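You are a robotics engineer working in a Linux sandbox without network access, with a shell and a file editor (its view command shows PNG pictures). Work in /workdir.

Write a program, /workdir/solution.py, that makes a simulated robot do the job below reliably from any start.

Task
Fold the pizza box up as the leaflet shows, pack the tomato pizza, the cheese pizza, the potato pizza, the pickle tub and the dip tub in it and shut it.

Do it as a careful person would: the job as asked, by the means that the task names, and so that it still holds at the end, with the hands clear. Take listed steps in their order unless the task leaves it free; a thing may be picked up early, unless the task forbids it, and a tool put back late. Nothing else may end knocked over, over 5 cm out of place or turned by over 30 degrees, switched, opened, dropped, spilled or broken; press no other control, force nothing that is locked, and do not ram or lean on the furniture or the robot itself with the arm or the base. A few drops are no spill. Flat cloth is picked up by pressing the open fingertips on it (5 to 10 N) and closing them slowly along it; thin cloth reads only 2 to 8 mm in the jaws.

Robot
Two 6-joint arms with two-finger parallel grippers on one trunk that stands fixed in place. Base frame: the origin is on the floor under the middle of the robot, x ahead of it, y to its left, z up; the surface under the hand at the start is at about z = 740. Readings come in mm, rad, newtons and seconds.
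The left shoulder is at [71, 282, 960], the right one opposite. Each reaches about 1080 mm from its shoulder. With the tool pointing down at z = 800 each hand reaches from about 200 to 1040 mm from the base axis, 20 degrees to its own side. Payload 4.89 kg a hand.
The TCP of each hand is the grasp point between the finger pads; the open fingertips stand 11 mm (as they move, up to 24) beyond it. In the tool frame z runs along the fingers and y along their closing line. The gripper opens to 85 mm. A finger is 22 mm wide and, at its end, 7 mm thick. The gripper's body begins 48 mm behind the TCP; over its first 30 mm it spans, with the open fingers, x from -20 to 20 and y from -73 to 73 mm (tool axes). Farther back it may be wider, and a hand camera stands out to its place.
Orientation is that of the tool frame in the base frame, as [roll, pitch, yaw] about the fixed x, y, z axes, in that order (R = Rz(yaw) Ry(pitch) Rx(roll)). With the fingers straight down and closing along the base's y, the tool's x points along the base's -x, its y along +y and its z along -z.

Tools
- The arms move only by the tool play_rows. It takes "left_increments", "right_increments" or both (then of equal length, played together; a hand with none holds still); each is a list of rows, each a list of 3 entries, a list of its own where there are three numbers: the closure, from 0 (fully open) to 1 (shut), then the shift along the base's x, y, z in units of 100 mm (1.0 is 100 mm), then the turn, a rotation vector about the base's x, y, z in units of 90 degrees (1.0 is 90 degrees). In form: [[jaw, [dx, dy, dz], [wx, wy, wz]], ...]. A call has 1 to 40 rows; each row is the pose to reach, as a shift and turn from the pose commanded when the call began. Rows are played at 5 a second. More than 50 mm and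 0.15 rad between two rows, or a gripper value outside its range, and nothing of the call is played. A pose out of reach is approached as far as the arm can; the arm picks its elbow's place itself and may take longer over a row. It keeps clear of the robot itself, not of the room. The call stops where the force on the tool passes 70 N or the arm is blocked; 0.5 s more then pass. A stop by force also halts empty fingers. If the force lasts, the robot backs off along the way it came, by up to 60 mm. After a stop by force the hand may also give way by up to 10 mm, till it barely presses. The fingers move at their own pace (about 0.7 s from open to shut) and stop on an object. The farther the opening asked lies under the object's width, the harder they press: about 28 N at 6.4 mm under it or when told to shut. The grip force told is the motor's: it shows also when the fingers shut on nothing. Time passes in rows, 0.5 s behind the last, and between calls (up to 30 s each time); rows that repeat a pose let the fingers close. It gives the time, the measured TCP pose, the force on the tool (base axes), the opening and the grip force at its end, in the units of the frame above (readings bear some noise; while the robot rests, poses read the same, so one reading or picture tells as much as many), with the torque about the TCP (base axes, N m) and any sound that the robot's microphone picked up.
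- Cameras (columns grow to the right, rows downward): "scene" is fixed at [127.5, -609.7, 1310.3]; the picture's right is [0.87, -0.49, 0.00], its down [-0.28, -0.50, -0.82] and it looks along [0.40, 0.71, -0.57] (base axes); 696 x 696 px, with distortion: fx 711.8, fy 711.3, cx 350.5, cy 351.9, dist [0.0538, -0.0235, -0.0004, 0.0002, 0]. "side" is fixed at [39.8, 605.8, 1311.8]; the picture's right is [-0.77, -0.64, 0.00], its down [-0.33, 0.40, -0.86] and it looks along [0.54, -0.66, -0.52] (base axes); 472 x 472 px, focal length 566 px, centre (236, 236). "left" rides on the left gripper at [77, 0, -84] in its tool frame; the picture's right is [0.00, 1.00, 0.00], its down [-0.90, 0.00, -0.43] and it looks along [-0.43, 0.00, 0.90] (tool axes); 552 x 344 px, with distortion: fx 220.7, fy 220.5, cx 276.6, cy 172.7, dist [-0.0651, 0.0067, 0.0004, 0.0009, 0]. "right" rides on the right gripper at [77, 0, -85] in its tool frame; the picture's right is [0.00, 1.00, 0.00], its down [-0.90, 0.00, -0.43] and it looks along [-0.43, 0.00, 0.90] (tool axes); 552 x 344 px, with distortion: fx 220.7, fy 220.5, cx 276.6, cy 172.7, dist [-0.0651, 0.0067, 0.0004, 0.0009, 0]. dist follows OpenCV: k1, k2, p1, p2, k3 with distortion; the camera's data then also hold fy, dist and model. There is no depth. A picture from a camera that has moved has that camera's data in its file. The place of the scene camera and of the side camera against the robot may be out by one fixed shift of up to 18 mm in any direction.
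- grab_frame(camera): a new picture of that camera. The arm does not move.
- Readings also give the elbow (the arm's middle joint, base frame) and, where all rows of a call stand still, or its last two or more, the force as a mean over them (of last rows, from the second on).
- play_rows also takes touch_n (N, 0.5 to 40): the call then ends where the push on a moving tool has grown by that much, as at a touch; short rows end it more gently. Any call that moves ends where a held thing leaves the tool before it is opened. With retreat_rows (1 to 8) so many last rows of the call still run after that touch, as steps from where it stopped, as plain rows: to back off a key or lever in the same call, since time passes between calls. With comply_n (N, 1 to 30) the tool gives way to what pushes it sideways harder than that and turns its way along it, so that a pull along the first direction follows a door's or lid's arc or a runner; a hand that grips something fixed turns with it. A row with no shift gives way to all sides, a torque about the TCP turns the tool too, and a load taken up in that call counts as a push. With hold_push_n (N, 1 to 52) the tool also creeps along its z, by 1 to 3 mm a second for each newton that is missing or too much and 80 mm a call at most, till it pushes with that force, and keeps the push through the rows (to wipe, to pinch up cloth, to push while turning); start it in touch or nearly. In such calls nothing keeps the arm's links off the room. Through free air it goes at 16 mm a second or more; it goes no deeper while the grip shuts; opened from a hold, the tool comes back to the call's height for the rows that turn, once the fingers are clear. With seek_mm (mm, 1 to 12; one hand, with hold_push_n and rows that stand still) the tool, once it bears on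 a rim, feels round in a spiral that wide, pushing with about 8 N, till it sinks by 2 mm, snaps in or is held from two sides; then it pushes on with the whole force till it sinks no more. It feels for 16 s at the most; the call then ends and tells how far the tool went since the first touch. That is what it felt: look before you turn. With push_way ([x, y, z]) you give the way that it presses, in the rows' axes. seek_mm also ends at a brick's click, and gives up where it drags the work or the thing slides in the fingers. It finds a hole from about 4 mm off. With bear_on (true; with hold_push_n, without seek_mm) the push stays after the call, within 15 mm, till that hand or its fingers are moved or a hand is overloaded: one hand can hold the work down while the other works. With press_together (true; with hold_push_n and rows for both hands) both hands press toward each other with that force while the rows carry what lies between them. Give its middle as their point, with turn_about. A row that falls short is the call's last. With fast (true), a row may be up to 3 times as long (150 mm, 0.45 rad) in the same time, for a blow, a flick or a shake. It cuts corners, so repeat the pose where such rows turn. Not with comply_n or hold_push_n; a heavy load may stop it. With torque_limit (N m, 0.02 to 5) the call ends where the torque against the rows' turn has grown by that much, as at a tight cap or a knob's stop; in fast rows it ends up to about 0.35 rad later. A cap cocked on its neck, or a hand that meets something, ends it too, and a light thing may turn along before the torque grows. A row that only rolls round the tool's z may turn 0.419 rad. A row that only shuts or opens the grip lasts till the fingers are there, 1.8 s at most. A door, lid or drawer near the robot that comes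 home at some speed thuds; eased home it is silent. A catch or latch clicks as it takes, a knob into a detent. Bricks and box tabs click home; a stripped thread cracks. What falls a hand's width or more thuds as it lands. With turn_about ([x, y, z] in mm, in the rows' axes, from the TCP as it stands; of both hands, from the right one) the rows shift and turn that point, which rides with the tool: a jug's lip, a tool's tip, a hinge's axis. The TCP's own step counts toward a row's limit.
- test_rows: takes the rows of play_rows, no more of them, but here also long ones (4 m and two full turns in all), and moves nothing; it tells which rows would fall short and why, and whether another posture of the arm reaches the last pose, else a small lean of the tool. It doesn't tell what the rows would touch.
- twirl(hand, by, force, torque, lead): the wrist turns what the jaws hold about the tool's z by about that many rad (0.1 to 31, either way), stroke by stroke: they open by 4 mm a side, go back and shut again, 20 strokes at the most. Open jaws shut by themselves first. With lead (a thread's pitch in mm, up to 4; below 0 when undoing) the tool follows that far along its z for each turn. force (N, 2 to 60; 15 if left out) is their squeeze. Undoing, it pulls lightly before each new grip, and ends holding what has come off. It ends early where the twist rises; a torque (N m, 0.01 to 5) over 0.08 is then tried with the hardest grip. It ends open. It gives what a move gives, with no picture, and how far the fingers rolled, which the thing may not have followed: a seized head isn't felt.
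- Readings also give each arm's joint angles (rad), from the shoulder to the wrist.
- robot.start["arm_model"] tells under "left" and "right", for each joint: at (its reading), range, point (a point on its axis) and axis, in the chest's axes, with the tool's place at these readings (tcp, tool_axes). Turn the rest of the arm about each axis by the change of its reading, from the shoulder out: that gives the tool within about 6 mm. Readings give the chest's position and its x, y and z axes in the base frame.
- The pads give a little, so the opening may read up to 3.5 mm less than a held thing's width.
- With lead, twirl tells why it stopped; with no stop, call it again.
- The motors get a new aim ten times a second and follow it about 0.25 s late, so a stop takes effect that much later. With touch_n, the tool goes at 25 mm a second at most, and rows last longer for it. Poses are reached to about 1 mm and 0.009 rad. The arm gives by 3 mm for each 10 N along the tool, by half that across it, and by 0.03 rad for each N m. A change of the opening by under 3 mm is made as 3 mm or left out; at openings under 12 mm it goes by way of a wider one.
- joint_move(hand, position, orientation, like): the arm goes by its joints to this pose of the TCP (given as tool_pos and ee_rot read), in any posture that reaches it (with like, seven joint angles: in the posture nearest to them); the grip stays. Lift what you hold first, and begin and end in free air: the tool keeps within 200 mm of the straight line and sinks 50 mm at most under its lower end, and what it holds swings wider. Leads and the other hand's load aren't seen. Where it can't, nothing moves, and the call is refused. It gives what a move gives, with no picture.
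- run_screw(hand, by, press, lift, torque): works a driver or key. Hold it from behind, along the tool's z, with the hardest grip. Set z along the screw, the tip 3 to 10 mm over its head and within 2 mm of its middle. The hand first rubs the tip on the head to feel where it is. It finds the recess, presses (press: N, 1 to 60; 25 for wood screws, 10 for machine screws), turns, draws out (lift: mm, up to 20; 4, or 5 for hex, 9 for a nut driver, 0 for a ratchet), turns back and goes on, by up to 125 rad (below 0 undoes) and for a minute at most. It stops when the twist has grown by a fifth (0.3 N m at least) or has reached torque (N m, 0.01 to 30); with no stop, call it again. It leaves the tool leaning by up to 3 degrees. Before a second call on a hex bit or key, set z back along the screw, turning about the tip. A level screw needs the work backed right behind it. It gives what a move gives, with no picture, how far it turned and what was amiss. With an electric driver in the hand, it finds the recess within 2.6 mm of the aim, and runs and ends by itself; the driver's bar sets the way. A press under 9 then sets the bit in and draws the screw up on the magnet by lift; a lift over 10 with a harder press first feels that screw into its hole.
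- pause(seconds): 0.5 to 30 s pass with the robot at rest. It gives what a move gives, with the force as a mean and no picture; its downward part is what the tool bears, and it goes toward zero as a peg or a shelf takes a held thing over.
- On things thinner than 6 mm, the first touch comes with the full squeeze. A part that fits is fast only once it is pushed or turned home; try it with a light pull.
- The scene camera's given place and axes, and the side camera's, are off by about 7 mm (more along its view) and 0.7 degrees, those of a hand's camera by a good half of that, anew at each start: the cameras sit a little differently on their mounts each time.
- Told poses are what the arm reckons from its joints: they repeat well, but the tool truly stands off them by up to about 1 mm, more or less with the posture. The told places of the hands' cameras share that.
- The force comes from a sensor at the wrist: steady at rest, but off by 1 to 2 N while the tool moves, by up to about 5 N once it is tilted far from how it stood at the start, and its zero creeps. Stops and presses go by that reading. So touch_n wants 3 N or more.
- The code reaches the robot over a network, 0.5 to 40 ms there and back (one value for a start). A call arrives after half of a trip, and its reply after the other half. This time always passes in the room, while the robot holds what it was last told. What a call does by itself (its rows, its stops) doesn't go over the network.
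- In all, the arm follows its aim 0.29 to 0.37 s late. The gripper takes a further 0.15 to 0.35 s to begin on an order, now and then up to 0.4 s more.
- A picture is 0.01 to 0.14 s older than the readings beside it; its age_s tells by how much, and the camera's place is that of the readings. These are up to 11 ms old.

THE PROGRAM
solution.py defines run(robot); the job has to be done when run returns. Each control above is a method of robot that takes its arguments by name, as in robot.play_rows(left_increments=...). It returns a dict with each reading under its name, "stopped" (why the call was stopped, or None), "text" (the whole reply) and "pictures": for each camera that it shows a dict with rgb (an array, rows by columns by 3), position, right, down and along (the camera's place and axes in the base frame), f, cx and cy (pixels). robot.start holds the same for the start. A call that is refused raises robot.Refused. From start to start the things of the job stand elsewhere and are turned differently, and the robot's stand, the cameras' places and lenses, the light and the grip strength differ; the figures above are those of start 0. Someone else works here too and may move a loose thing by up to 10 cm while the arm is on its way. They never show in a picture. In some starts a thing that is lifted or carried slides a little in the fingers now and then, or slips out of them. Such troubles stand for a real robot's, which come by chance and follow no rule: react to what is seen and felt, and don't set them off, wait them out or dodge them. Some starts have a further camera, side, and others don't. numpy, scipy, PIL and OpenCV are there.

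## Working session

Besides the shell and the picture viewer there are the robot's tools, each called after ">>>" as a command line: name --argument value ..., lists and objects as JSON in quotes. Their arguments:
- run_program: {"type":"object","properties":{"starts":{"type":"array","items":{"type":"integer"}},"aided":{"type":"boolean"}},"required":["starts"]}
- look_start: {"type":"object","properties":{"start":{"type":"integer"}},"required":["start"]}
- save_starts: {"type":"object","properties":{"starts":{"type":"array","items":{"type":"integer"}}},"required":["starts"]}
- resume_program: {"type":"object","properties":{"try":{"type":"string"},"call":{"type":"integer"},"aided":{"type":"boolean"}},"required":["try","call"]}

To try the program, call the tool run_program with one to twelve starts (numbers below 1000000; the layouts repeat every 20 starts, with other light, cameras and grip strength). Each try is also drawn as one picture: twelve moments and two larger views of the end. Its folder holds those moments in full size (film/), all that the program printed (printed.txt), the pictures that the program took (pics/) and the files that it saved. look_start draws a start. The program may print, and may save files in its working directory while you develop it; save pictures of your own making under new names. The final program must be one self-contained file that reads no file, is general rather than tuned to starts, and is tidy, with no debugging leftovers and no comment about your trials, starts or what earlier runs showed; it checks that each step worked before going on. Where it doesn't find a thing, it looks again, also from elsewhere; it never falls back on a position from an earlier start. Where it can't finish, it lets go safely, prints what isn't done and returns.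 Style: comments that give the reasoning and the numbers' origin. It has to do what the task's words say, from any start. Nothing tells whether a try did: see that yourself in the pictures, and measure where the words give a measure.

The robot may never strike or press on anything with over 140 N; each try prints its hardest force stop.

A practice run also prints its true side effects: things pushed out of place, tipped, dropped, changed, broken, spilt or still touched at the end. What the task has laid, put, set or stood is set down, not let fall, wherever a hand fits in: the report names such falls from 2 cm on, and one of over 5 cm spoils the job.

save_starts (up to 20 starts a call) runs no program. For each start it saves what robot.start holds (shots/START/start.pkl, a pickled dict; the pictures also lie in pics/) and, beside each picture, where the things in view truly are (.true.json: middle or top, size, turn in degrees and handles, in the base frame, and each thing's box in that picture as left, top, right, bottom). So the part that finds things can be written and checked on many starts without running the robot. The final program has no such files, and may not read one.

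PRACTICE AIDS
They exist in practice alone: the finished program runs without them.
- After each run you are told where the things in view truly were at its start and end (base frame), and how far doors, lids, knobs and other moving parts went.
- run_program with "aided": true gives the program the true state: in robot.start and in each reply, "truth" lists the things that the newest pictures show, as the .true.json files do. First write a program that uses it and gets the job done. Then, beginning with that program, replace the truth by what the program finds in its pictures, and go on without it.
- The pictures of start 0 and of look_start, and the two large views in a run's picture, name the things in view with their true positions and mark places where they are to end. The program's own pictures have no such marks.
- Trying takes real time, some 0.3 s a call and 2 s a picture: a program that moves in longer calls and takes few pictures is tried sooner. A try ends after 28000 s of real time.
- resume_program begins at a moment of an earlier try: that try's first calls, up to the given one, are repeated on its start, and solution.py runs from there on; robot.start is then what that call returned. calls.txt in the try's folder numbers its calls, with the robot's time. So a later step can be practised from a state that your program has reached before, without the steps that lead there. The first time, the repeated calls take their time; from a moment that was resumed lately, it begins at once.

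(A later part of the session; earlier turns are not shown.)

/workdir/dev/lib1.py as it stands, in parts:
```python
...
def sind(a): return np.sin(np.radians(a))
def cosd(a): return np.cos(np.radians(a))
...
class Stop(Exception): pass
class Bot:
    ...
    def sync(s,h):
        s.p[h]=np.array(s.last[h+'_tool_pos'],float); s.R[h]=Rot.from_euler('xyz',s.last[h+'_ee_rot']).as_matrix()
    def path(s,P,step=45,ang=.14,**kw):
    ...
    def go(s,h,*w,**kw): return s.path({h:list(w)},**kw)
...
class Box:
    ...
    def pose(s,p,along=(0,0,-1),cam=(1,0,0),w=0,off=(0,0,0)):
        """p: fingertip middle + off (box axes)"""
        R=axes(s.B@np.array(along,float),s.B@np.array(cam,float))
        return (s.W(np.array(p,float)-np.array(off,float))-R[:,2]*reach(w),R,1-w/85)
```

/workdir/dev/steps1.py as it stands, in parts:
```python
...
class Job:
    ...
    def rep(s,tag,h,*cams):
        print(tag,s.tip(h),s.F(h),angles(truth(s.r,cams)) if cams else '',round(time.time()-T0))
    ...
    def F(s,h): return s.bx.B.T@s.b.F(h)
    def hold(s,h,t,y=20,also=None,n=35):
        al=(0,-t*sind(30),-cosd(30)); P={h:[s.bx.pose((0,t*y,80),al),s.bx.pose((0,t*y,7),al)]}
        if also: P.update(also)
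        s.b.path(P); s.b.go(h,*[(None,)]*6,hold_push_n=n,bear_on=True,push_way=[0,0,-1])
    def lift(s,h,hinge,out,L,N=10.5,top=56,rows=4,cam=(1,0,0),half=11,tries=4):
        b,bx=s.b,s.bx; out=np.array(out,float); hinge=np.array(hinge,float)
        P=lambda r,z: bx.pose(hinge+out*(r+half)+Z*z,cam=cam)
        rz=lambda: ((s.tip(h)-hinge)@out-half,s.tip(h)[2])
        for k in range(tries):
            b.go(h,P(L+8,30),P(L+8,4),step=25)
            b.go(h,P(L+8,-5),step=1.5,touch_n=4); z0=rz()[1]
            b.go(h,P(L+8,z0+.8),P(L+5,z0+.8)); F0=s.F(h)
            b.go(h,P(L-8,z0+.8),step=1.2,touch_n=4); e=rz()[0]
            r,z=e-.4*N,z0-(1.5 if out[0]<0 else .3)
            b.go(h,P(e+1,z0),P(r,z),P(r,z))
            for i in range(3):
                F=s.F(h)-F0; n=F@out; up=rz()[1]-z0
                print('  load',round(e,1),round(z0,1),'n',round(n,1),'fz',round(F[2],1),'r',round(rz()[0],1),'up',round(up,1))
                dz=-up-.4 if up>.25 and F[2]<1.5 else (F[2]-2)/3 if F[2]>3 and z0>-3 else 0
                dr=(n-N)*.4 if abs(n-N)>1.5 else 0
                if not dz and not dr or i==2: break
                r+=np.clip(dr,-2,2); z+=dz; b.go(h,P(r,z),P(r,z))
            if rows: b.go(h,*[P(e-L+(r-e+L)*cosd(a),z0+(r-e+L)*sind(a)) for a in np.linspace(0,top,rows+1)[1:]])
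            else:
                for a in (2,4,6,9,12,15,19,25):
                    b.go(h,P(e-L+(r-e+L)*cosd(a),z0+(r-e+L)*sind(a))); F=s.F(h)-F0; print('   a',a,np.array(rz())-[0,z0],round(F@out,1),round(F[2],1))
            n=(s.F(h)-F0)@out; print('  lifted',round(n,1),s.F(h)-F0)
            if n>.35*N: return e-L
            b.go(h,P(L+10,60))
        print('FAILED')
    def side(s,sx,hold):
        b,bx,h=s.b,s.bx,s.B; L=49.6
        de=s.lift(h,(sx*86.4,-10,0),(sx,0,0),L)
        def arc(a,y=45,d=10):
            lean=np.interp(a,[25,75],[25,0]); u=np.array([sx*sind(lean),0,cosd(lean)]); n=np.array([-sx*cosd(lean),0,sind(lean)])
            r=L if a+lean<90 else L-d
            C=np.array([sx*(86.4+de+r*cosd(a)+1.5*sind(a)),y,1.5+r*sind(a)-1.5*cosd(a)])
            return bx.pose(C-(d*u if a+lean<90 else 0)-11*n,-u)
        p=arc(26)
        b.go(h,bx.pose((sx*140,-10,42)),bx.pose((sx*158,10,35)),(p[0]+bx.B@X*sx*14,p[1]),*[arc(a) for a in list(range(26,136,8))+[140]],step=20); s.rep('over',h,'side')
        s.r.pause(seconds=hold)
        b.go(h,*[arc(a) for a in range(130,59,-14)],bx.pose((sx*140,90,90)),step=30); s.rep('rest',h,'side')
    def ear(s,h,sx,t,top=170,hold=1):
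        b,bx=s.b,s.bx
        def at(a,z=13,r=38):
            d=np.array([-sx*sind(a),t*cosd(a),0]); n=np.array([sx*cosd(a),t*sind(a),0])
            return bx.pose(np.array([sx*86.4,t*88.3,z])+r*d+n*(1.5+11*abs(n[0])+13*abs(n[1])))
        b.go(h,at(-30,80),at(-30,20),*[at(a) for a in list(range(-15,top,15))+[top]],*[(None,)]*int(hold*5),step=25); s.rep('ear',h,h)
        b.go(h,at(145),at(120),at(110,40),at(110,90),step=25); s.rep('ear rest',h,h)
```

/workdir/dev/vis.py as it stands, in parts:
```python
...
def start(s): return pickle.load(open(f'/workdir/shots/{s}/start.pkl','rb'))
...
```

>>> run_program --starts '[1,4,6,18]' --aided true

```text
start 1: the program ran to its end; ended at 57 s after 48 calls; force stops 0; side effects: pz box is still touched; pz box right side is still touched; picture: runs/015_start1/film.png
truly, at the start (base frame, mm): pizza box middle [446.0, 108.0, 741.0], turned -175.0 degrees; tomato pizza middle [715.0, 140.0, 750.0], turned 161.0 degrees; pizza box inside top [446.0, 106.0, 743.0], turned -175.0 degrees; cheese pizza middle [709.0, 32.0, 750.0], turned 150.0 degrees; potato pizza middle [713.0, -93.0, 750.0], turned 161.0 degrees; pickle tub middle [677.0, 241.0, 750.0], turned 35.0 degrees; dip tub middle [715.0, -184.0, 750.0], turned -140.0 degrees; pizza box left front ear middle [547.0, 234.0, 741.0], turned to -0.0 degrees (shut 90.0, open 0.0); pizza box left lid wing middle [565.0, -114.0, 741.0], turned to 0.0 degrees (shut 90.0, open 0.0); pizza box inner wall middle [433.0, 279.0, 741.0], turned to 0.0 degrees (shut 90.0, open 0.0); pizza box wall top middle [435.0, 252.0, 741.0], turned to -0.0 degrees (shut 90.0, open 0.0); pizza box front wall middle [437.0, 224.0, 741.0], turned to -0.0 degrees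 (shut 90.0, open 0.0); pizza box left side middle [557.0, 117.0, 741.0], turned to 0.0 degrees (shut 90.0, open 0.0); pizza box lid flap middle [473.0, -225.0, 741.0], turned to 0.0 degrees (shut 90.0, open 0.0); pizza box lid middle [464.0, -119.0, 741.0], turned to 0.0 degrees (shut 90.0, open 0.0); pizza box left back ear middle [566.0, 1.0, 741.0], turned to 0.0 degrees (shut 90.0, open 0.0)
truly, at the end (base frame, mm): pizza box middle [450.0, 108.0, 741.0], turned -175.0 degrees; tomato pizza middle [715.0, 140.0, 750.0], turned 161.0 degrees; pizza box inside top [450.0, 106.0, 743.0], turned -175.0 degrees; cheese pizza middle [709.0, 32.0, 750.0], turned 150.0 degrees; potato pizza middle [713.0, -93.0, 750.0], turned 161.0 degrees; pickle tub middle [677.0, 241.0, 750.0], turned 35.0 degrees; dip tub middle [715.0, -184.0, 750.0], turned -140.0 degrees; pizza box right side middle [340.0, 99.0, 749.0], turned to 18.6 degrees (shut 90.0, open 0.0); pizza box front wall middle [440.0, 224.0, 741.0], turned to 0.0 degrees (shut 90.0, open 0.0); pizza box wall top middle [438.0, 252.0, 742.0], turned to -0.0 degrees (shut 90.0, open 0.0); pizza box right front ear middle [331.0, 216.0, 749.0], turned to 0.0 degrees (shut 90.0, open 0.0); pizza box left side middle [560.0, 117.0, 741.0], turned to 0.1 degrees (shut 90.0, open 0.0); pizza box right back ear middle [350.0, -16.0, 749.0], turned to 0.1 degrees (shut 90.0, open 0.0); pizza box inner wall middle [436.0, 279.0, 742.0], turned to -0.0 degrees (shut 90.0, open 0.0); pizza box left front ear middle [551.0, 234.0, 742.0], turned to 0.0 degrees (shut 90.0, open 0.0); pizza box back wall middle [459.0, -8.0, 741.0], turned to 0.1 degrees (shut 90.0, open 0.0)
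truly, parts that move: pizza box left front ear turns from 90 (shut) to 0 (open) degrees: -0 at the start, -0 to -0 on the way, 0 at the end; pizza box left lid wing turns from 90 (shut) to 0 (open) degrees: 0 at the start, 0 to 0 on the way, 0 at the end; pizza box inner wall turns from 90 (shut) to 0 (open) degrees: 0 at the start, 0 to 0 on the way, -0 at the end; pizza box wall top turns from 90 (shut) to 0 (open) degrees: -0 at the start, -0 to -0 on the way, -0 at the end; pizza box front wall turns from 90 (shut) to 0 (open) degrees: -0 at the start, -0 to -0 on the way, 0 at the end; pizza box left side turns from 90 (shut) to 0 (open) degrees: 0 at the start, 0 to 11.1 on the way, 0.1 at the end; pizza box lid flap turns from 90 (shut) to 0 (open) degrees: 0 at the start, 0 to 0 on the way, 0 at the end; pizza box lid turns from 90 (shut) to 0 (open) degrees: 0 at the start, 0 to 0 on the way, 0 at the end
variant -1 10 0
  load 49.1 0.6 n 8.2 fz 1.6 r 49.1 up -0.1
  load 49.1 0.6 n 12.8 fz 0.4 r 49.0 up -0.1
  load 49.1 0.6 n 9.2 fz 1.0 r 49.1 up -0.1
   a 2 [49.3  1.6] 8.9 -0.7
   a 4 [49.1  3.2] 9.1 -0.8
   a 6 [48.9  4.7] 9.5 -1.5
   a 9 [48.5  6.7] 9.7 -2.4
   a 12 [44.8  9.1] 0.3 0.8
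   a 15 [43.9 11.7] 0.3 -0.3
   a 19 [43.3 14.7] -0.2 0.2
   a 25 [41.1 19.2] 0.3 0.3
  lifted 0.3 [-0.3 -0.4  0.3]
  load 49.3 0.4 n 10.4 fz 1.2 r 49.2 up -0.3
   a 2 [49.2  1.8] 10.2 -1.4
   a 4 [49.   3.2] 9.9 -1.8
   a 6 [49.   4.6] 10.2 -1.4
   a 9 [48.6  6.9] 10.0 -1.8
   a 12 [48.3  9.1] 9.6 -2.3
   a 15 [44.4 10.9] -0.1 -0.1
   a 19 [43.5 13.7] 0.3 0.4
   a 25 [41.7 18.5] -0.2 -0.2
  lifted -0.2 [ 0.2  0.2 -0.2]
FAILED
variant 1 17 0
  load 49.0 0.0 n 16.1 fz 4.9 r 47.0 up 0.1
  load 49.0 0.0 n 13.6 fz 2.2 r 47.0 up 0.1
  load 49.0 0.0 n 16.4 fz 2.7 r 46.6 up 0.1
   a 2 [46.1  0.1] 16.3 0.4
   a 4 [46.   1.1] 13.5 -0.8
   a 6 [45.7  2.8] 13.4 -1.3
   a 9 [45.6  4.4] 17.2 -0.9
   a 12 [45.   6.9] 16.8 -1.4
   a 15 [44.8  8.5] 17.0 -1.6
   a 19 [44.  11.2] 16.1 -1.3
   a 25 [42.8 15.7] 16.2 -1.0
  lifted 16.2 [16.2  0.8 -1. ]

start 4: the program ran to its end; ended at 45 s after 26 calls; force stops 0; side effects: pz box is still touched; picture: runs/015_start4/film.png
truly, at the start (base frame, mm): pizza box middle [573.0, 74.0, 741.0], turned -179.0 degrees; tomato pizza middle [774.0, 33.0, 750.0], turned 125.0 degrees; pizza box inside top [573.0, 72.0, 743.0], turned -179.0 degrees; cheese pizza middle [790.0, -258.0, 750.0], turned 56.0 degrees; potato pizza middle [772.0, 156.0, 750.0], turned 110.0 degrees; pickle tub middle [729.0, 255.0, 750.0], turned -178.0 degrees; dip tub middle [765.0, -143.0, 750.0], turned 103.0 degrees; pizza box inner wall middle [569.0, 245.0, 741.0], turned to 0.0 degrees (shut 90.0, open 0.0); pizza box left lid wing middle [679.0, -154.0, 741.0], turned to 0.0 degrees (shut 90.0, open 0.0); pizza box wall top middle [569.0, 218.0, 741.0], turned to -0.0 degrees (shut 90.0, open 0.0); pizza box lid middle [578.0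, -154.0, 741.0], turned to 0.0 degrees (shut 90.0, open 0.0); pizza box lid flap middle [581.0, -260.0, 741.0], turned to 0.0 degrees (shut 90.0, open 0.0); pizza box front wall middle [570.0, 190.0, 741.0], turned to -0.0 degrees (shut 90.0, open 0.0); pizza box left front ear middle [681.0, 194.0, 741.0], turned to -0.0 degrees (shut 90.0, open 0.0); pizza box left back ear middle [687.0, -39.0, 741.0], turned to 0.0 degrees (shut 90.0, open 0.0); pizza box back wall middle [576.0, -43.0, 741.0], turned to -0.0 degrees (shut 90.0, open 0.0)
truly, at the end (base frame, mm): pizza box middle [578.0, 73.0, 741.0], turned -178.0 degrees; tomato pizza middle [774.0, 33.0, 750.0], turned 125.0 degrees; pizza box inside top [578.0, 72.0, 743.0], turned -178.0 degrees; cheese pizza middle [790.0, -258.0, 750.0], turned 56.0 degrees; potato pizza middle [772.0, 156.0, 750.0], turned 110.0 degrees; pickle tub middle [729.0, 255.0, 750.0], turned -178.0 degrees; dip tub middle [765.0, -143.0, 750.0], turned 103.0 degrees; pizza box front wall middle [575.0, 190.0, 742.0], turned to 0.1 degrees (shut 90.0, open 0.0); pizza box right side middle [467.0, 70.0, 742.0], turned to 2.0 degrees (shut 90.0, open 0.0); pizza box wall top middle [574.0, 218.0, 742.0], turned to -0.0 degrees (shut 90.0, open 0.0); pizza box left side middle [687.0, 77.0, 752.0], turned to 25.5 degrees (shut 90.0, open 0.0); pizza box left front ear middle [683.0, 194.0, 752.0], turned to 0.0 degrees (shut 90.0, open 0.0); pizza box inner wall middle [573.0, 245.0, 742.0], turned to -0.0 degrees (shut 90.0, open 0.0); pizza box right front ear middle [464.0, 188.0, 742.0], turned to 0.1 degrees (shut 90.0, open 0.0); pizza box back wall middle [581.0, -43.0, 741.0], turned to 0.1 degrees (shut 90.0, open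 0.0); pizza box right back ear middle [470.0, -45.0, 742.0], turned to 0.1 degrees (shut 90.0, open 0.0)
truly, parts that move: pizza box inner wall turns from 90 (shut) to 0 (open) degrees: 0 at the start, 0 to 0 on the way, -0 at the end; pizza box left lid wing turns from 90 (shut) to 0 (open) degrees: 0 at the start, 0 to 0 on the way, 0 at the end; pizza box wall top turns from 90 (shut) to 0 (open) degrees: -0 at the start, -0 to -0 on the way, -0 at the end; pizza box lid turns from 90 (shut) to 0 (open) degrees: 0 at the start, 0 to 0 on the way, 0 at the end; pizza box lid flap turns from 90 (shut) to 0 (open) degrees: 0 at the start, 0 to 0 on the way, 0 at the end; pizza box front wall turns from 90 (shut) to 0 (open) degrees: -0 at the start, -0 to 0.1 on the way, 0.1 at the end; pizza box left front ear turns from 90 (shut) to 0 (open) degrees: -0 at the start, -0 to -0 on the way, 0 at the end; pizza box left back ear turns from 90 (shut) to 0 (open) degrees: 0 at the start, 0 to 0 on the way, 0 at the end
variant -1 17 4
  load 48.8 0.0 n 18.9 fz 1.2 r 48.9 up 0.1
  load 48.8 0.0 n 17.7 fz 1.3 r 48.9 up 0.1
  lifted 7.6 [-7.6  0.7  3.8]
variant 1 17 8
  load 48.9 0.0 n 14.1 fz 4.5 r 47.0 up 0.1
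  load 48.9 0.0 n 15.7 fz 2.4 r 46.3 up 0.2
  lifted 0.4 [0.4 0.4 0.2]
  load 45.5 0.0 n 17.8 fz 4.8 r 45.2 up 0.0
  load 45.5 0.0 n 17.9 fz 2.7 r 45.0 up 0.0
  lifted 0.4 [ 0.4  0.3 -0.2]
FAILED

start 6: the program ran to its end; ended at 32 s after 19 calls; force stops 0; side effects: pz box is still touched; pz box right side is still touched; picture: runs/015_start6/film.png
truly, at the start (base frame, mm): pizza box middle [509.0, 21.0, 741.0], turned -170.0 degrees; tomato pizza middle [765.0, 108.0, 750.0], turned 124.0 degrees; pizza box inside top [510.0, 20.0, 743.0], turned -170.0 degrees; cheese pizza middle [728.0, -128.0, 750.0], turned 83.0 degrees; potato pizza middle [749.0, -263.0, 750.0], turned 123.0 degrees; pickle tub middle [718.0, -27.0, 750.0], turned 129.0 degrees; dip tub middle [611.0, -397.0, 750.0], turned 17.0 degrees; pizza box lid flap middle [566.0, -308.0, 741.0], turned to 0.0 degrees (shut 90.0, open 0.0); pizza box front wall middle [490.0, 136.0, 741.0], turned to -0.0 degrees (shut 90.0, open 0.0); pizza box left front ear middle [599.0, 156.0, 741.0], turned to -0.0 degrees (shut 90.0, open 0.0); small croquette middle [520.0, -515.0, 759.0], turned -90.0 degrees; pizza box wall top middle [485.0, 164.0, 741.0], turned to -0.0 degrees (shut 90.0, open 0.0); pizza box inner wall middle [480.0, 191.0, 741.0], turned to 0.0 degrees (shut 90.0, open 0.0); pizza box left side middle [619.0, 40.0, 741.0], turned to 0.0 degrees (shut 90.0, open 0.0); pizza box lid middle [548.0, -203.0, 741.0], turned to 0.0 degrees (shut 90.0, open 0.0); chicken bite middle [442.0, -510.0, 758.0], turned -90.0 degrees
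truly, at the end (base frame, mm): pizza box middle [514.0, 22.0, 741.0], turned -170.0 degrees; tomato pizza middle [765.0, 108.0, 750.0], turned 124.0 degrees; pizza box inside top [514.0, 20.0, 743.0], turned -170.0 degrees; cheese pizza middle [728.0, -128.0, 750.0], turned 83.0 degrees; potato pizza middle [749.0, -263.0, 750.0], turned 123.0 degrees; pickle tub middle [718.0, -27.0, 750.0], turned 129.0 degrees; dip tub middle [611.0, -397.0, 750.0], turned 17.0 degrees; pizza box right side middle [414.0, 5.0, 761.0], turned to 52.0 degrees (shut 90.0, open 0.0); pizza box front wall middle [494.0, 136.0, 742.0], turned to 0.1 degrees (shut 90.0, open 0.0); pizza box wall top middle [490.0, 164.0, 742.0], turned to -0.0 degrees (shut 90.0, open 0.0); pizza box left side middle [622.0, 40.0, 751.0], turned to 23.6 degrees (shut 90.0, open 0.0); pizza box right front ear middle [394.0, 120.0, 761.0], turned to 0.1 degrees (shut 90.0, open 0.0); pizza box right back ear middle [434.0, -109.0, 761.0], turned to 0.1 degrees (shut 90.0, open 0.0); pizza box left front ear middle [602.0, 156.0, 751.0], turned to 0.0 degrees (shut 90.0, open 0.0); pizza box inner wall middle [485.0, 191.0, 742.0], turned to -0.0 degrees (shut 90.0, open 0.0); pizza box back wall middle [534.0, -93.0, 741.0], turned to 0.1 degrees (shut 90.0, open 0.0)
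truly, parts that move: pizza box lid flap turns from 90 (shut) to 0 (open) degrees: 0 at the start, 0 to 0 on the way, 0 at the end; pizza box front wall turns from 90 (shut) to 0 (open) degrees: -0 at the start, -0 to 0.1 on the way, 0.1 at the end; pizza box left front ear turns from 90 (shut) to 0 (open) degrees: -0 at the start, -0 to -0 on the way, 0 at the end; pizza box wall top turns from 90 (shut) to 0 (open) degrees: -0 at the start, -0 to -0 on the way, -0 at the end; pizza box inner wall turns from 90 (shut) to 0 (open) degrees: 0 at the start, 0 to 0 on the way, -0 at the end; pizza box left side turns from 90 (shut) to 0 (open) degrees: 0 at the start, 0 to 55.6 on the way, 23.6 at the end; pizza box lid turns from 90 (shut) to 0 (open) degrees: 0 at the start, 0 to 0 on the way, 0 at the end; pizza box right side turns from 90 (shut) to 0 (open) degrees: 0 at the start, 0 to 52 on the way, 52 at the end
variant -1 17 8
  load 49.8 -0.1 n 17.9 fz -1.0 r 49.6 up 0.7
  load 49.8 -0.1 n 18.5 fz 1.2 r 49.5 up 0.3
  load 49.8 -0.1 n 17.8 fz 1.1 r 49.5 up 0.3
  lifted 11.6 [-11.6   0.9   8.2]
variant 1 17 4
  load 48.5 0.1 n 14.7 fz 4.4 r 45.8 up -0.2
  load 48.5 0.1 n 14.1 fz 1.9 r 45.7 up -0.2
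  load 48.5 0.1 n 17.4 fz 2.5 r 44.8 up 0.0
  lifted 14.6 [14.6  2.2 10.2]

start 18: the program crashed; ended at 38 s after 22 calls; force stops 1, the hardest at 70 N; side effects: pz box is still touched; picture: runs/015_start18/film.png
truly, at the start (base frame, mm): pizza box middle [425.0, 13.0, 741.0], turned -172.0 degrees; tomato pizza middle [654.0, 37.0, 750.0], turned 163.0 degrees; pizza box inside top [425.0, 11.0, 743.0], turned -172.0 degrees; cheese pizza middle [772.0, 215.0, 750.0], turned -157.0 degrees; potato pizza middle [660.0, -104.0, 750.0], turned 22.0 degrees; pickle tub middle [670.0, 165.0, 750.0], turned -70.0 degrees; dip tub middle [665.0, -192.0, 750.0], turned -120.0 degrees; leaflet middle [834.0, -78.0, 873.0], turned -90.0 degrees; pizza box left lid wing middle [557.0, -201.0, 741.0], turned to 0.0 degrees (shut 90.0, open 0.0); pizza box left front ear middle [518.0, 145.0, 741.0], turned to -0.0 degrees (shut 90.0, open 0.0); pizza box left back ear middle [551.0, -86.0, 741.0], turned to 0.0 degrees (shut 90.0, open 0.0); pizza box inner wall middle [401.0, 183.0, 741.0], turned to 0.0 degrees (shut 90.0, open 0.0); pizza box lid middle [456.0, -212.0, 741.0], turned to 0.0 degrees (shut 90.0, open 0.0); pizza box wall top middle [405.0, 156.0, 741.0], turned to -0.0 degrees (shut 90.0, open 0.0); pizza box left side middle [535.0, 28.0, 741.0], turned to 0.0 degrees (shut 90.0, open 0.0); pizza box front wall middle [409.0, 128.0, 741.0], turned to -0.0 degrees (shut 90.0, open 0.0)
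truly, at the end (base frame, mm): pizza box middle [428.0, 13.0, 742.0], turned -172.0 degrees; tomato pizza middle [654.0, 37.0, 750.0], turned 163.0 degrees; pizza box inside top [428.0, 11.0, 743.0], turned -172.0 degrees; cheese pizza middle [772.0, 215.0, 750.0], turned -157.0 degrees; potato pizza middle [660.0, -104.0, 750.0], turned 22.0 degrees; pickle tub middle [670.0, 165.0, 750.0], turned -70.0 degrees; dip tub middle [665.0, -192.0, 750.0], turned -120.0 degrees; pizza box right side middle [318.0, -3.0, 742.0], turned to 0.0 degrees (shut 90.0, open 0.0); pizza box front wall middle [412.0, 128.0, 742.0], turned to 0.1 degrees (shut 90.0, open 0.0); pizza box wall top middle [408.0, 156.0, 742.0], turned to -0.0 degrees (shut 90.0, open 0.0); pizza box right front ear middle [302.0, 113.0, 742.0], turned to 0.1 degrees (shut 90.0, open 0.0); pizza box left side middle [536.0, 28.0, 752.0], turned to 24.8 degrees (shut 90.0, open 0.0); pizza box right back ear middle [335.0, -117.0, 742.0], turned to 0.1 degrees (shut 90.0, open 0.0); pizza box left front ear middle [519.0, 145.0, 752.0], turned to 0.0 degrees (shut 90.0, open 0.0); pizza box inner wall middle [404.0, 183.0, 742.0], turned to -0.0 degrees (shut 90.0, open 0.0); pizza box back wall middle [445.0, -102.0, 742.0], turned to 0.0 degrees (shut 90.0, open 0.0)
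truly, parts that move: pizza box left lid wing turns from 90 (shut) to 0 (open) degrees: 0 at the start, 0 to 0 on the way, 0 at the end; pizza box left front ear turns from 90 (shut) to 0 (open) degrees: -0 at the start, -0 to -0 on the way, 0 at the end; pizza box left back ear turns from 90 (shut) to 0 (open) degrees: 0 at the start, 0 to 0 on the way, 0 at the end; pizza box inner wall turns from 90 (shut) to 0 (open) degrees: 0 at the start, 0 to 0 on the way, -0 at the end; pizza box lid turns from 90 (shut) to 0 (open) degrees: 0 at the start, 0 to 0 on the way, 0 at the end; pizza box wall top turns from 90 (shut) to 0 (open) degrees: -0 at the start, -0 to -0 on the way, -0 at the end; pizza box left side turns from 90 (shut) to 0 (open) degrees: 0 at the start, 0 to 57.4 on the way, 24.8 at the end; pizza box front wall turns from 90 (shut) to 0 (open) degrees: -0 at the start, -0 to 0.1 on the way, 0.1 at the end
variant -1 14 8
  load 48.6 0.2 n 15.2 fz 0.3 r 48.5 up 0.1
  lifted 0.1 [-0.1  0.2 -1.1]
  load 48.6 0.1 n 14.0 fz 3.3 r 48.4 up -0.1
  load 48.6 0.1 n 15.3 fz 0.9 r 48.3 up -0.1
  lifted 8.7 [-8.7 -0.5  4.7]
variant 1 21 6
Traceback (most recent call last):
  File "solution.py", line 138, in run
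    j.lift(j.B,(sx*86.4,-10,0),(sx,0,0),49.6,N=N,rows=rows,tries=2)
    ~~~~~~^^^^^^^^^^^^^^^^^^^^^^^^^^^^^^^^^^^^^^^^^^^^^^^^^^^^^^^^^
  File "solution.py", line 97, in lift
    b.go(h,P(e+1,z0),P(r,z),P(r,z))
    ~~~~^^^^^^^^^^^^^^^^^^^^^^^^^^^
  File "solution.py", line 52, in go
    def go(s,h,*w,**kw): return s.path({h:list(w)},**kw)
                                ~~~~~~^^^^^^^^^^^^^^^^^^
  File "solution.py", line 44, in path
    if 'as much' not in s.last['stopped']: raise Stop(s.last['stopped'])
                                           ^^^^^^^^^^^^^^^^^^^^^^^^^^^^^
<run_path>.Stop: stopped in row 3 (left hand): the force on the tool passed its limit at 70 N (the readings are from after the stop); the commanded pose is now the measured one
```

```bash
cd /workdir
python3 - <<'E'
s=open('dev/steps1.py').read()
a=s.index("    def hold("); e=s.index("    def lift(")
s=s[:a]+'''    def hold(s,h,t,y=20,also=None,n=45):
        al=(0,-t*sind(30),-cosd(30)); P={h:[s.bx.pose((0,t*y,80),al),s.bx.pose((0,t*y,7),al)]}
        if also: P.update(also)
        s.b.path(P); s.F0=s.F(h); s.n=n
        s.b.go(h,*[(None,)]*6,hold_push_n=n,bear_on=True,push_way=[0,0,-1])
    def brace(s,h,f):
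        for i in range(2):
            d=(np.array(f)+s.F(h)-s.F0)*[1,1,0]
            if np.linalg.norm(d)<3: break
            s.b.go(h,(s.b.p[h]+s.bx.B@d*.35,),(None,),step=3,hold_push_n=s.n,bear_on=True,push_way=[0,0,-1])
            print('  brace',s.F(h)-s.F0)
    def release(s,h):
        s.b.go(h,(s.b.p[h]+Z*35,)); s.b.sync(h)
'''+s[e:]
s=s.replace("        de=s.lift(h,(sx*86.4,-10,0),(sx,0,0),L)","        s.brace(s.A,(sx*10,0,0))\n        de=s.lift(h,(sx*86.4,-10,0),(sx,0,0),L,N=20,rows=5)\n        s.brace(s.A,(sx*3,0,0))")
s=s.replace("print('FAILED')","raise Stop('lift')").replace("if n>.35*N: return","if n>3: return")
open('dev/steps1.py','w').write(s)
E
cat dev/lib1.py dev/steps1.py > solution.py; cat >> solution.py <<'E'
def run(robot):
    j=Job(robot,{t['name']:t for t in robot.start['truth']}); b,bx=j.b,j.bx
    j.hold(j.A,-1,also={j.B:[bx.pose((-160,60,150)),bx.pose((-160,0,60))]})
    j.side(-1,7); b.go(j.B,bx.pose((150,110,90)),bx.pose((160,0,70)))
    j.side(1,7)
    j.ear(j.B,1,1); j.ear(j.B,-1,1)
    j.release(j.A)
    b.path({j.A:[bx.pose((0,-40,100),(0,sind(30),-cosd(30))),bx.pose((0,-200,120))],j.B:[bx.pose((0,120,120))]})
    j.hold(j.B,1,n=30)
    j.ear(j.A,1,-1); j.ear(j.A,-1,-1)
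    b.go(j.A,bx.pose((0,-200,160))); j.rep('end',j.A,'side','scene',j.A)
E
```

```text
(no output)
```

>>> run_program --starts '[1,4,6]' --aided true

```text
start 1: the program ran to its end; ended at 108 s after 57 calls; force stops 0; side effects: pz box is still touched; picture: runs/016_start1/film.png
truly, at the start (base frame, mm): pizza box middle [446.0, 108.0, 741.0], turned -175.0 degrees; tomato pizza middle [715.0, 140.0, 750.0], turned 161.0 degrees; pizza box inside top [446.0, 106.0, 743.0], turned -175.0 degrees; cheese pizza middle [709.0, 32.0, 750.0], turned 150.0 degrees; potato pizza middle [713.0, -93.0, 750.0], turned 161.0 degrees; pickle tub middle [677.0, 241.0, 750.0], turned 35.0 degrees; dip tub middle [715.0, -184.0, 750.0], turned -140.0 degrees; pizza box left front ear middle [547.0, 234.0, 741.0], turned to -0.0 degrees (shut 90.0, open 0.0); pizza box left lid wing middle [565.0, -114.0, 741.0], turned to 0.0 degrees (shut 90.0, open 0.0); pizza box inner wall middle [433.0, 279.0, 741.0], turned to 0.0 degrees (shut 90.0, open 0.0); pizza box wall top middle [435.0, 252.0, 741.0], turned to -0.0 degrees (shut 90.0, open 0.0); pizza box front wall middle [437.0, 224.0, 741.0], turned to -0.0 degrees (shut 90.0, open 0.0); pizza box left side middle [557.0, 117.0, 741.0], turned to 0.0 degrees (shut 90.0, open 0.0); pizza box lid flap middle [473.0, -225.0, 741.0], turned to 0.0 degrees (shut 90.0, open 0.0); pizza box lid middle [464.0, -119.0, 741.0], turned to 0.0 degrees (shut 90.0, open 0.0); pizza box left back ear middle [566.0, 1.0, 741.0], turned to 0.0 degrees (shut 90.0, open 0.0)
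truly, at the end (base frame, mm): pizza box middle [445.0, 108.0, 741.0], turned -175.0 degrees; tomato pizza middle [715.0, 140.0, 750.0], turned 161.0 degrees; pizza box inside top [445.0, 106.0, 743.0], turned -175.0 degrees; cheese pizza middle [709.0, 32.0, 750.0], turned 150.0 degrees; potato pizza middle [713.0, -93.0, 750.0], turned 161.0 degrees; pickle tub middle [677.0, 241.0, 750.0], turned 35.0 degrees; dip tub middle [715.0, -184.0, 750.0], turned -140.0 degrees; pizza box left back ear middle [518.0, 25.0, 772.0], turned to 87.9 degrees (shut 90.0, open 0.0); pizza box back wall middle [455.0, -8.0, 741.0], turned to 0.1 degrees (shut 90.0, open 0.0); pizza box right back ear middle [387.0, 14.0, 772.0], turned to 87.6 degrees (shut 90.0, open 0.0); pizza box left side middle [537.0, 116.0, 765.0], turned to 75.9 degrees (shut 90.0, open 0.0); pizza box right side middle [353.0, 101.0, 765.0], turned to 76.4 degrees (shut 90.0, open 0.0); pizza box left front ear middle [502.0, 202.0, 772.0], turned to 88.3 degrees (shut 90.0, open 0.0); pizza box right front ear middle [374.0, 192.0, 772.0], turned to 87.0 degrees (shut 90.0, open 0.0); pizza box front wall middle [436.0, 224.0, 741.0], turned to -0.0 degrees (shut 90.0, open 0.0); pizza box wall top middle [433.0, 252.0, 742.0], turned to -0.0 degrees (shut 90.0, open 0.0)
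truly, parts that move: pizza box left front ear turns from 90 (shut) to 0 (open) degrees: -0 at the start, -3.1 to 165.5 on the way, 88.3 at the end; pizza box left lid wing turns from 90 (shut) to 0 (open) degrees: 0 at the start, 0 to 0 on the way, 0 at the end; pizza box inner wall turns from 90 (shut) to 0 (open) degrees: 0 at the start, 0 to 0 on the way, -0 at the end; pizza box wall top turns from 90 (shut) to 0 (open) degrees: -0 at the start, -0 to -0 on the way, -0 at the end; pizza box front wall turns from 90 (shut) to 0 (open) degrees: -0 at the start, -0 to 0.1 on the way, -0 at the end; pizza box left side turns from 90 (shut) to 0 (open) degrees: 0 at the start, 0 to 136 on the way, 75.9 at the end; pizza box lid flap turns from 90 (shut) to 0 (open) degrees: 0 at the start, 0 to 0 on the way, 0 at the end; pizza box lid turns from 90 (shut) to 0 (open) degrees: 0 at the start, 0 to 0 on the way, 0 at the end
  load 49.4 0.1 n 20.9 fz 0.9 r 49.2 up 0.5
  load 49.4 0.1 n 19.1 fz 3.3 r 49.2 up 0.0
  load 49.4 0.1 n 19.4 fz 2.2 r 49.1 up 0.0
  lifted 11.5 [-11.5  -1.5   8.7]
  brace [ 4.3  0.7 43.1]
over [-69.5  45.   30.4] [-4.1 -0.3  3.3] left side=135 left back ear=-1 left front ear=-1  box [446.0, 108.0, 741.0]-176.0 55
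rest [-140.1   89.9   89.4] [-0.  -0.3 -0.7] left side=80 left back ear=-1 left front ear=-1  box [446.0, 108.0, 741.0]-176.0 76
  brace [-8.9  2.4 42.9]
  load 49.2 0.3 n 21.7 fz 6.1 r 48.9 up 0.2
  load 49.2 0.3 n 21.1 fz 3.5 r 48.8 up 0.2
  load 49.2 0.3 n 20.7 fz 0.9 r 48.7 up 0.2
  lifted 17.8 [17.8  3.4 16.4]
  brace [-5.8 -1.5 45.1]
  brace [-1.9 -2.1 46.3]
over [69.2 45.1 28.9] [ 7.9 -0.2  3.9] right side=137 right back ear=-4 left side=80 right front ear=-5 left front ear=-1  box [446.0, 108.0, 741.0]-175.0 143
rest [139.9  89.6  89.5] [ 0.6 -0.3 -0.8] right side=81 left side=80 left front ear=-1  box [447.0, 108.0, 741.0]-175.0 167
ear [65.2 53.4 12.6] [-0.4 -0.2 -0.1] right back ear=164 right side=76 left side=80 left front ear=-1  box [447.0, 108.0, 741.0]-175.0 181
ear rest [45.4 91.6 90.1] [ 0.1  0.2 -0.3] right back ear=88 left side=80 right side=76 left front ear=-1  box [447.0, 108.0, 741.0]-175.0 187
ear [-65.9  53.2  12.8] [ 1.2  0.3 -0.1] left back ear=165 left side=76 right side=76 left front ear=-1 right back ear=88  box [446.0, 108.0, 741.0]-175.0 205
ear rest [-44.1  92.1  90.1] [ 0.3 -0.4 -0.1] left back ear=88 right side=76 left side=75 left front ear=-1 right back ear=88  box [446.0, 108.0, 741.0]-175.0 212
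SHORT left [ -3.7  -1.1 -17.4]
ear [ 65.2 -53.6  13.8] [-0.6 -0.2  0. ] right front ear=163 right side=77 left back ear=88 right back ear=88 left side=75  box [445.0, 108.0, 741.0]-175.0 240
ear rest [ 44.1 -91.5  90.1] [ 0.3  0.4 -0.3] right front ear=87 left back ear=88 right back ear=88 left side=75 right side=76  box [445.0, 108.0, 741.0]-175.0 248
ear [-65.9 -53.6  13.5] [ 0.9 -0.4  0. ] left front ear=166 left side=76 left back ear=88 right back ear=88 right side=76 right front ear=87  box [445.0, 108.0, 741.0]-175.0 266
ear rest [-45.9 -91.6  90.6] [ 0.4  0.5 -0.1] left front ear=88 left back ear=88 right back ear=88 left side=76 right side=76 right front ear=87  box [445.0, 108.0, 741.0]-175.0 272
end [  -1.1 -199.7  160.7] [ 0.7  0.3 -0.4] left back ear=88 right back ear=88 left side=76 right side=76 left front ear=88 right front ear=87  box [445.0, 108.0, 741.0]-175.0 279

start 4: the program ran to its end; ended at 110 s after 56 calls; force stops 0; side effects: pz box is still touched; picture: runs/016_start4/film.png
truly, at the start (base frame, mm): pizza box middle [573.0, 74.0, 741.0], turned -179.0 degrees; tomato pizza middle [774.0, 33.0, 750.0], turned 125.0 degrees; pizza box inside top [573.0, 72.0, 743.0], turned -179.0 degrees; cheese pizza middle [790.0, -258.0, 750.0], turned 56.0 degrees; potato pizza middle [772.0, 156.0, 750.0], turned 110.0 degrees; pickle tub middle [729.0, 255.0, 750.0], turned -178.0 degrees; dip tub middle [765.0, -143.0, 750.0], turned 103.0 degrees; pizza box inner wall middle [569.0, 245.0, 741.0], turned to 0.0 degrees (shut 90.0, open 0.0); pizza box left lid wing middle [679.0, -154.0, 741.0], turned to 0.0 degrees (shut 90.0, open 0.0); pizza box wall top middle [569.0, 218.0, 741.0], turned to -0.0 degrees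 (shut 90.0, open 0.0); pizza box lid middle [578.0, -154.0, 741.0], turned to 0.0 degrees (shut 90.0, open 0.0); pizza box lid flap middle [581.0, -260.0, 741.0], turned to 0.0 degrees (shut 90.0, open 0.0); pizza box front wall middle [570.0, 190.0, 741.0], turned to -0.0 degrees (shut 90.0, open 0.0); pizza box left front ear middle [681.0, 194.0, 741.0], turned to -0.0 degrees (shut 90.0, open 0.0); pizza box left back ear middle [687.0, -39.0, 741.0], turned to 0.0 degrees (shut 90.0, open 0.0); pizza box back wall middle [576.0, -43.0, 741.0], turned to -0.0 degrees (shut 90.0, open 0.0)
truly, at the end (base frame, mm): pizza box middle [572.0, 74.0, 741.0], turned -179.0 degrees; tomato pizza middle [774.0, 33.0, 750.0], turned 125.0 degrees; pizza box inside top [572.0, 72.0, 743.0], turned -179.0 degrees; cheese pizza middle [790.0, -258.0, 750.0], turned 56.0 degrees; potato pizza middle [772.0, 156.0, 750.0], turned 110.0 degrees; pickle tub middle [729.0, 255.0, 750.0], turned -178.0 degrees; dip tub middle [765.0, -143.0, 750.0], turned 103.0 degrees; pizza box left back ear middle [640.0, -13.0, 772.0], turned to 87.8 degrees (shut 90.0, open 0.0); pizza box back wall middle [575.0, -42.0, 741.0], turned to 0.1 degrees (shut 90.0, open 0.0); pizza box right back ear middle [508.0, -17.0, 772.0], turned to 88.3 degrees (shut 90.0, open 0.0); pizza box left side middle [664.0, 77.0, 765.0], turned to 76.2 degrees (shut 90.0, open 0.0); pizza box right side middle [479.0, 72.0, 765.0], turned to 75.7 degrees (shut 90.0, open 0.0); pizza box left front ear middle [634.0, 164.0, 772.0], turned to 89.2 degrees (shut 90.0, open 0.0); pizza box right front ear middle [505.0, 162.0, 772.0], turned to 86.5 degrees (shut 90.0, open 0.0); pizza box front wall middle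 [569.0, 190.0, 742.0], turned to 0.0 degrees (shut 90.0, open 0.0); pizza box wall top middle [568.0, 218.0, 742.0], turned to -0.0 degrees (shut 90.0, open 0.0)
truly, parts that move: pizza box inner wall turns from 90 (shut) to 0 (open) degrees: 0 at the start, 0 to 0 on the way, -0 at the end; pizza box left lid wing turns from 90 (shut) to 0 (open) degrees: 0 at the start, 0 to 0 on the way, 0 at the end; pizza box wall top turns from 90 (shut) to 0 (open) degrees: -0 at the start, -0 to -0 on the way, -0 at the end; pizza box lid turns from 90 (shut) to 0 (open) degrees: 0 at the start, 0 to 0 on the way, -0 at the end; pizza box lid flap turns from 90 (shut) to 0 (open) degrees: 0 at the start, 0 to 0 on the way, 0 at the end; pizza box front wall turns from 90 (shut) to 0 (open) degrees: -0 at the start, -0 to -0 on the way, 0 at the end; pizza box left front ear turns from 90 (shut) to 0 (open) degrees: -0 at the start, -4.4 to 166.2 on the way, 89.2 at the end; pizza box left back ear turns from 90 (shut) to 0 (open) degrees: 0 at the start, -4.4 to 163.9 on the way, 87.8 at the end
.7 fz 0.2 r 48.9 up 0.4
  load 48.9 0.0 n 17.7 fz 2.4 r 48.9 up 0.1
SHORT right [7.7 0.1 2.4]
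  load 48.9 0.0 n 21.2 fz 2.4 r 48.8 up 0.1
  lifted 6.1 [-6.1  1.1  1.9]
  brace [ 4.2 -0.2 42. ]
over [-69.7  45.2  30.2] [-5.   1.   4.5] left side=136 left back ear=-2 left front ear=-2  box [573.0, 73.0, 741.0]-179.0 60
rest [-140.2   90.2   89.5] [ 0.1  0.5 -0.3] left side=80 left back ear=-1 left front ear=-1  box [573.0, 73.0, 741.0]-179.0 83
  brace [-9.6  1.1 41. ]
  load 49.5 0.0 n 22.0 fz 6.5 r 49.2 up 0.1
  load 49.5 0.0 n 17.7 fz 0.6 r 49.2 up 0.1
  load 49.5 0.0 n 19.4 fz 1.4 r 49.1 up 0.1
  lifted 18.4 [18.4  5.2 16.9]
  brace [-3.7 -0.7 45.7]
over [69.4 44.6 29.8] [5.8 0.6 4.8] right side=136 right back ear=-3 left side=80 right front ear=-3 left front ear=-1  box [573.0, 74.0, 741.0]-179.0 147
rest [140.3  90.4  89.4] [ 0.2 -0.   0. ] right side=80 left side=80 right back ear=-1 right front ear=-1 left front ear=-1  box [573.0, 74.0, 741.0]-179.0 171
ear [65.3 53.8 13.1] [-0.6  0.4 -0.2] right back ear=165 right side=76 left side=80 left front ear=-1 right front ear=-1  box [573.0, 74.0, 741.0]-179.0 187
ear rest [45.2 92.2 90.2] [ 0.3 -0.1 -0.1] right back ear=88 left side=80 right side=75 left front ear=-1 right front ear=-1  box [573.0, 74.0, 741.0]-179.0 193
ear [-65.4  53.5  13.1] [1.2 0.3 0.1] left back ear=164 left side=76 right side=75 left front ear=-1 right back ear=88  box [573.0, 74.0, 741.0]-179.0 210
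ear rest [-44.8  91.9  90.2] [ 0.6 -0.1 -0.5] left back ear=88 right side=75 left side=76 left front ear=-1 right back ear=88  box [573.0, 74.0, 741.0]-179.0 215
SHORT left [ -5.1  -0.2 -19.7]
ear [ 65.8 -53.7  14. ] [-0.9  0.3  0. ] right front ear=162 right side=76 left back ear=88 right back ear=88 left side=76  box [572.0, 74.0, 741.0]-179.0 245
ear rest [ 44.7 -92.1  90.2] [ 0.   0.6 -0.4] right front ear=86 left back ear=88 right back ear=88 left side=76 right side=76  box [572.0, 74.0, 741.0]-179.0 253
ear [-65.1 -52.9  13.9] [ 1.1  0.1 -0.3] left front ear=166 left side=77 left back ear=88 right back ear=88 right side=76 right front ear=86  box [572.0, 74.0, 741.0]-179.0 271
ear rest [-44.4 -91.5  90.6] [ 0.4 -0.  -0.6] left front ear=89 left back ear=88 right back ear=88 left side=76 right side=76 right front ear=86  box [572.0, 74.0, 741.0]-179.0 278
end [   0.1 -199.5  160.1] [ 0.4  0.1 -0.7] left back ear=88 right back ear=88 left side=76 right side=76 left front ear=89 right front ear=86  box [572.0, 74.0, 741.0]-179.0 284

start 6: the program ran to its end; ended at 106 s after 56 calls; force stops 0; side effects: pz box is still touched; picture: runs/016_start6/film.png
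truly, at the start (base frame, mm): pizza box middle [509.0, 21.0, 741.0], turned -170.0 degrees; tomato pizza middle [765.0, 108.0, 750.0], turned 124.0 degrees; pizza box inside top [510.0, 20.0, 743.0], turned -170.0 degrees; cheese pizza middle [728.0, -128.0, 750.0], turned 83.0 degrees; potato pizza middle [749.0, -263.0, 750.0], turned 123.0 degrees; pickle tub middle [718.0, -27.0, 750.0], turned 129.0 degrees; dip tub middle [611.0, -397.0, 750.0], turned 17.0 degrees; pizza box lid flap middle [566.0, -308.0, 741.0], turned to 0.0 degrees (shut 90.0, open 0.0); pizza box front wall middle [490.0, 136.0, 741.0], turned to -0.0 degrees (shut 90.0, open 0.0); pizza box left front ear middle [599.0, 156.0, 741.0], turned to -0.0 degrees (shut 90.0, open 0.0); small croquette middle [520.0, -515.0, 759.0], turned -90.0 degrees; pizza box wall top middle [485.0, 164.0, 741.0], turned to -0.0 degrees (shut 90.0, open 0.0); pizza box inner wall middle [480.0, 191.0, 741.0], turned to 0.0 degrees (shut 90.0, open 0.0); pizza box left side middle [619.0, 40.0, 741.0], turned to 0.0 degrees (shut 90.0, open 0.0); pizza box lid middle [548.0, -203.0, 741.0], turned to 0.0 degrees (shut 90.0, open 0.0); chicken bite middle [442.0, -510.0, 758.0], turned -90.0 degrees
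truly, at the end (base frame, mm): pizza box middle [508.0, 21.0, 741.0], turned -170.0 degrees; tomato pizza middle [765.0, 108.0, 750.0], turned 124.0 degrees; pizza box inside top [508.0, 20.0, 743.0], turned -170.0 degrees; cheese pizza middle [728.0, -128.0, 750.0], turned 83.0 degrees; potato pizza middle [749.0, -263.0, 750.0], turned 123.0 degrees; pickle tub middle [718.0, -27.0, 750.0], turned 129.0 degrees; dip tub middle [611.0, -397.0, 750.0], turned 17.0 degrees; pizza box left back ear middle [589.0, -55.0, 772.0], turned to 87.7 degrees (shut 90.0, open 0.0); pizza box back wall middle [528.0, -93.0, 741.0], turned to 0.1 degrees (shut 90.0, open 0.0); pizza box right back ear middle [459.0, -78.0, 772.0], turned to 87.6 degrees (shut 90.0, open 0.0); pizza box left side middle [600.0, 37.0, 765.0], turned to 75.0 degrees (shut 90.0, open 0.0); pizza box right side middle [417.0, 6.0, 765.0], turned to 76.5 degrees (shut 90.0, open 0.0); pizza box left front ear middle [556.0, 120.0, 773.0], turned to 89.2 degrees (shut 90.0, open 0.0); pizza box right front ear middle [430.0, 99.0, 772.0], turned to 86.7 degrees (shut 90.0, open 0.0); pizza box front wall middle [488.0, 136.0, 741.0], turned to -0.0 degrees (shut 90.0, open 0.0); pizza box wall top middle [483.0, 163.0, 742.0], turned to -0.0 degrees (shut 90.0, open 0.0)
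truly, parts that move: pizza box lid flap turns from 90 (shut) to 0 (open) degrees: 0 at the start, 0 to 0 on the way, 0 at the end; pizza box front wall turns from 90 (shut) to 0 (open) degrees: -0 at the start, -0 to -0 on the way, -0 at the end; pizza box left front ear turns from 90 (shut) to 0 (open) degrees: -0 at the start, -2.2 to 167.2 on the way, 89.2 at the end; pizza box wall top turns from 90 (shut) to 0 (open) degrees: -0 at the start, -0 to -0 on the way, -0 at the end; pizza box inner wall turns from 90 (shut) to 0 (open) degrees: 0 at the start, 0 to 0 on the way, -0 at the end; pizza box left side turns from 90 (shut) to 0 (open) degrees: 0 at the start, 0 to 135.4 on the way, 75 at the end; pizza box lid turns from 90 (shut) to 0 (open) degrees: 0 at the start, 0 to 0 on the way, -0 at the end; pizza box right side turns from 90 (shut) to 0 (open) degrees: 0 at the start, 0 to 137.4 on the way, 76.5 at the end
  load 49.9 -0.3 n 22.2 fz -1.0 r 49.6 up 1.3
  load 49.9 -0.3 n 20.0 fz 1.3 r 49.6 up 0.4
  load 49.9 -0.3 n 19.2 fz 3.8 r 49.5 up 0.4
  lifted 8.0 [-8.  -0.8  3. ]
  brace [ 2.6 -0.4 43.8]
over [-70.2  45.   30.8] [-4.8  0.3  4.5] left side=135  box [509.0, 21.0, 741.0]-170.0 57
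rest [-140.    90.5   90.5] [-0.2  0.4 -0.1] left side=80 left back ear=-1 left front ear=-1  box [509.0, 21.0, 741.0]-170.0 79
  brace [-7.8  0.4 44.3]
  load 48.8 -0.1 n 21.4 fz 6.5 r 48.1 up 0.3
  load 48.8 -0.1 n 22.0 fz 4.5 r 48.1 up 0.4
  load 48.8 -0.1 n 17.5 fz 1.0 r 48.0 up 0.4
  lifted 16.3 [16.3  4.9 15. ]
  brace [-4.9 -0.7 44. ]
over [69.  44.7 29.3] [7.4 1.2 4.3] right side=137 right back ear=-4 left side=80 right front ear=-4 left front ear=-1  box [510.0, 21.0, 741.0]-170.0 142
rest [140.2  89.9  90. ] [ 0.6 -0.3 -0.5] right side=81 left side=80 left front ear=-1  box [510.0, 21.0, 741.0]-170.0 165
ear [64.8 53.3 12.6] [-1.9  0.4  0.4] right back ear=164 right side=77 left side=80 left front ear=-1  box [510.0, 21.0, 741.0]-170.0 180
ear rest [44.5 91.5 89.6] [-0.3  0.5 -0.2] right back ear=88 left side=80 right side=76 left front ear=-1  box [510.0, 21.0, 741.0]-170.0 186
ear [-65.7  52.7  13.1] [0.6 0.4 0.1] left back ear=164 left side=75 right side=76 left front ear=-1 right back ear=88  box [510.0, 21.0, 741.0]-170.0 202
ear rest [-44.5  91.4  89.7] [-0.1  0.5 -0.7] left back ear=88 right side=76 left side=75 left front ear=-1 right back ear=88  box [510.0, 21.0, 741.0]-170.0 208
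SHORT left [ -5.4  -0.9 -19.1]
ear [ 64.8 -53.7  13.7] [-0.8 -0.4  0.4] right front ear=162 right side=77 left back ear=88 right back ear=88 left side=75  box [508.0, 21.0, 741.0]-170.0 236
ear rest [ 43.9 -91.7  90. ] [-0.2  0.6  0.6] right front ear=87 left back ear=88 right back ear=88 left side=75 right side=76  box [508.0, 21.0, 741.0]-170.0 243
ear [-66.9 -52.9  13.6] [0.8 0.6 1.4] left front ear=167 left side=75 left back ear=88 right back ear=88 right side=76 right front ear=87  box [508.0, 21.0, 741.0]-170.0 261
ear rest [-45.3 -91.6  90.5] [-0.2 -0.8  0. ] left front ear=89 left back ear=88 right back ear=88 left side=75 right side=76 right front ear=87  box [508.0, 21.0, 741.0]-170.0 266
end [  -0.3 -199.4  159.5] [-0.8  0.1  0.3] left back ear=88 right back ear=88 left side=75 right side=76 left front ear=89 right front ear=87  box [508.0, 21.0, 741.0]-170.0 273
```

```bash
cd /workdir
tail -n 6 runs/016_start6/calls.txt | cut -c1-200; ls runs/016_start6/pics | tail -5
```

```text
51 104.9 s play_rows
52 104.9 s grab_frame
53 106.4 s play_rows
54 106.4 s grab_frame
55 106.4 s grab_frame
56 106.4 s grab_frame
068_side.png
069_scene.json
069_scene.png
070_left.json
070_left.png
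```

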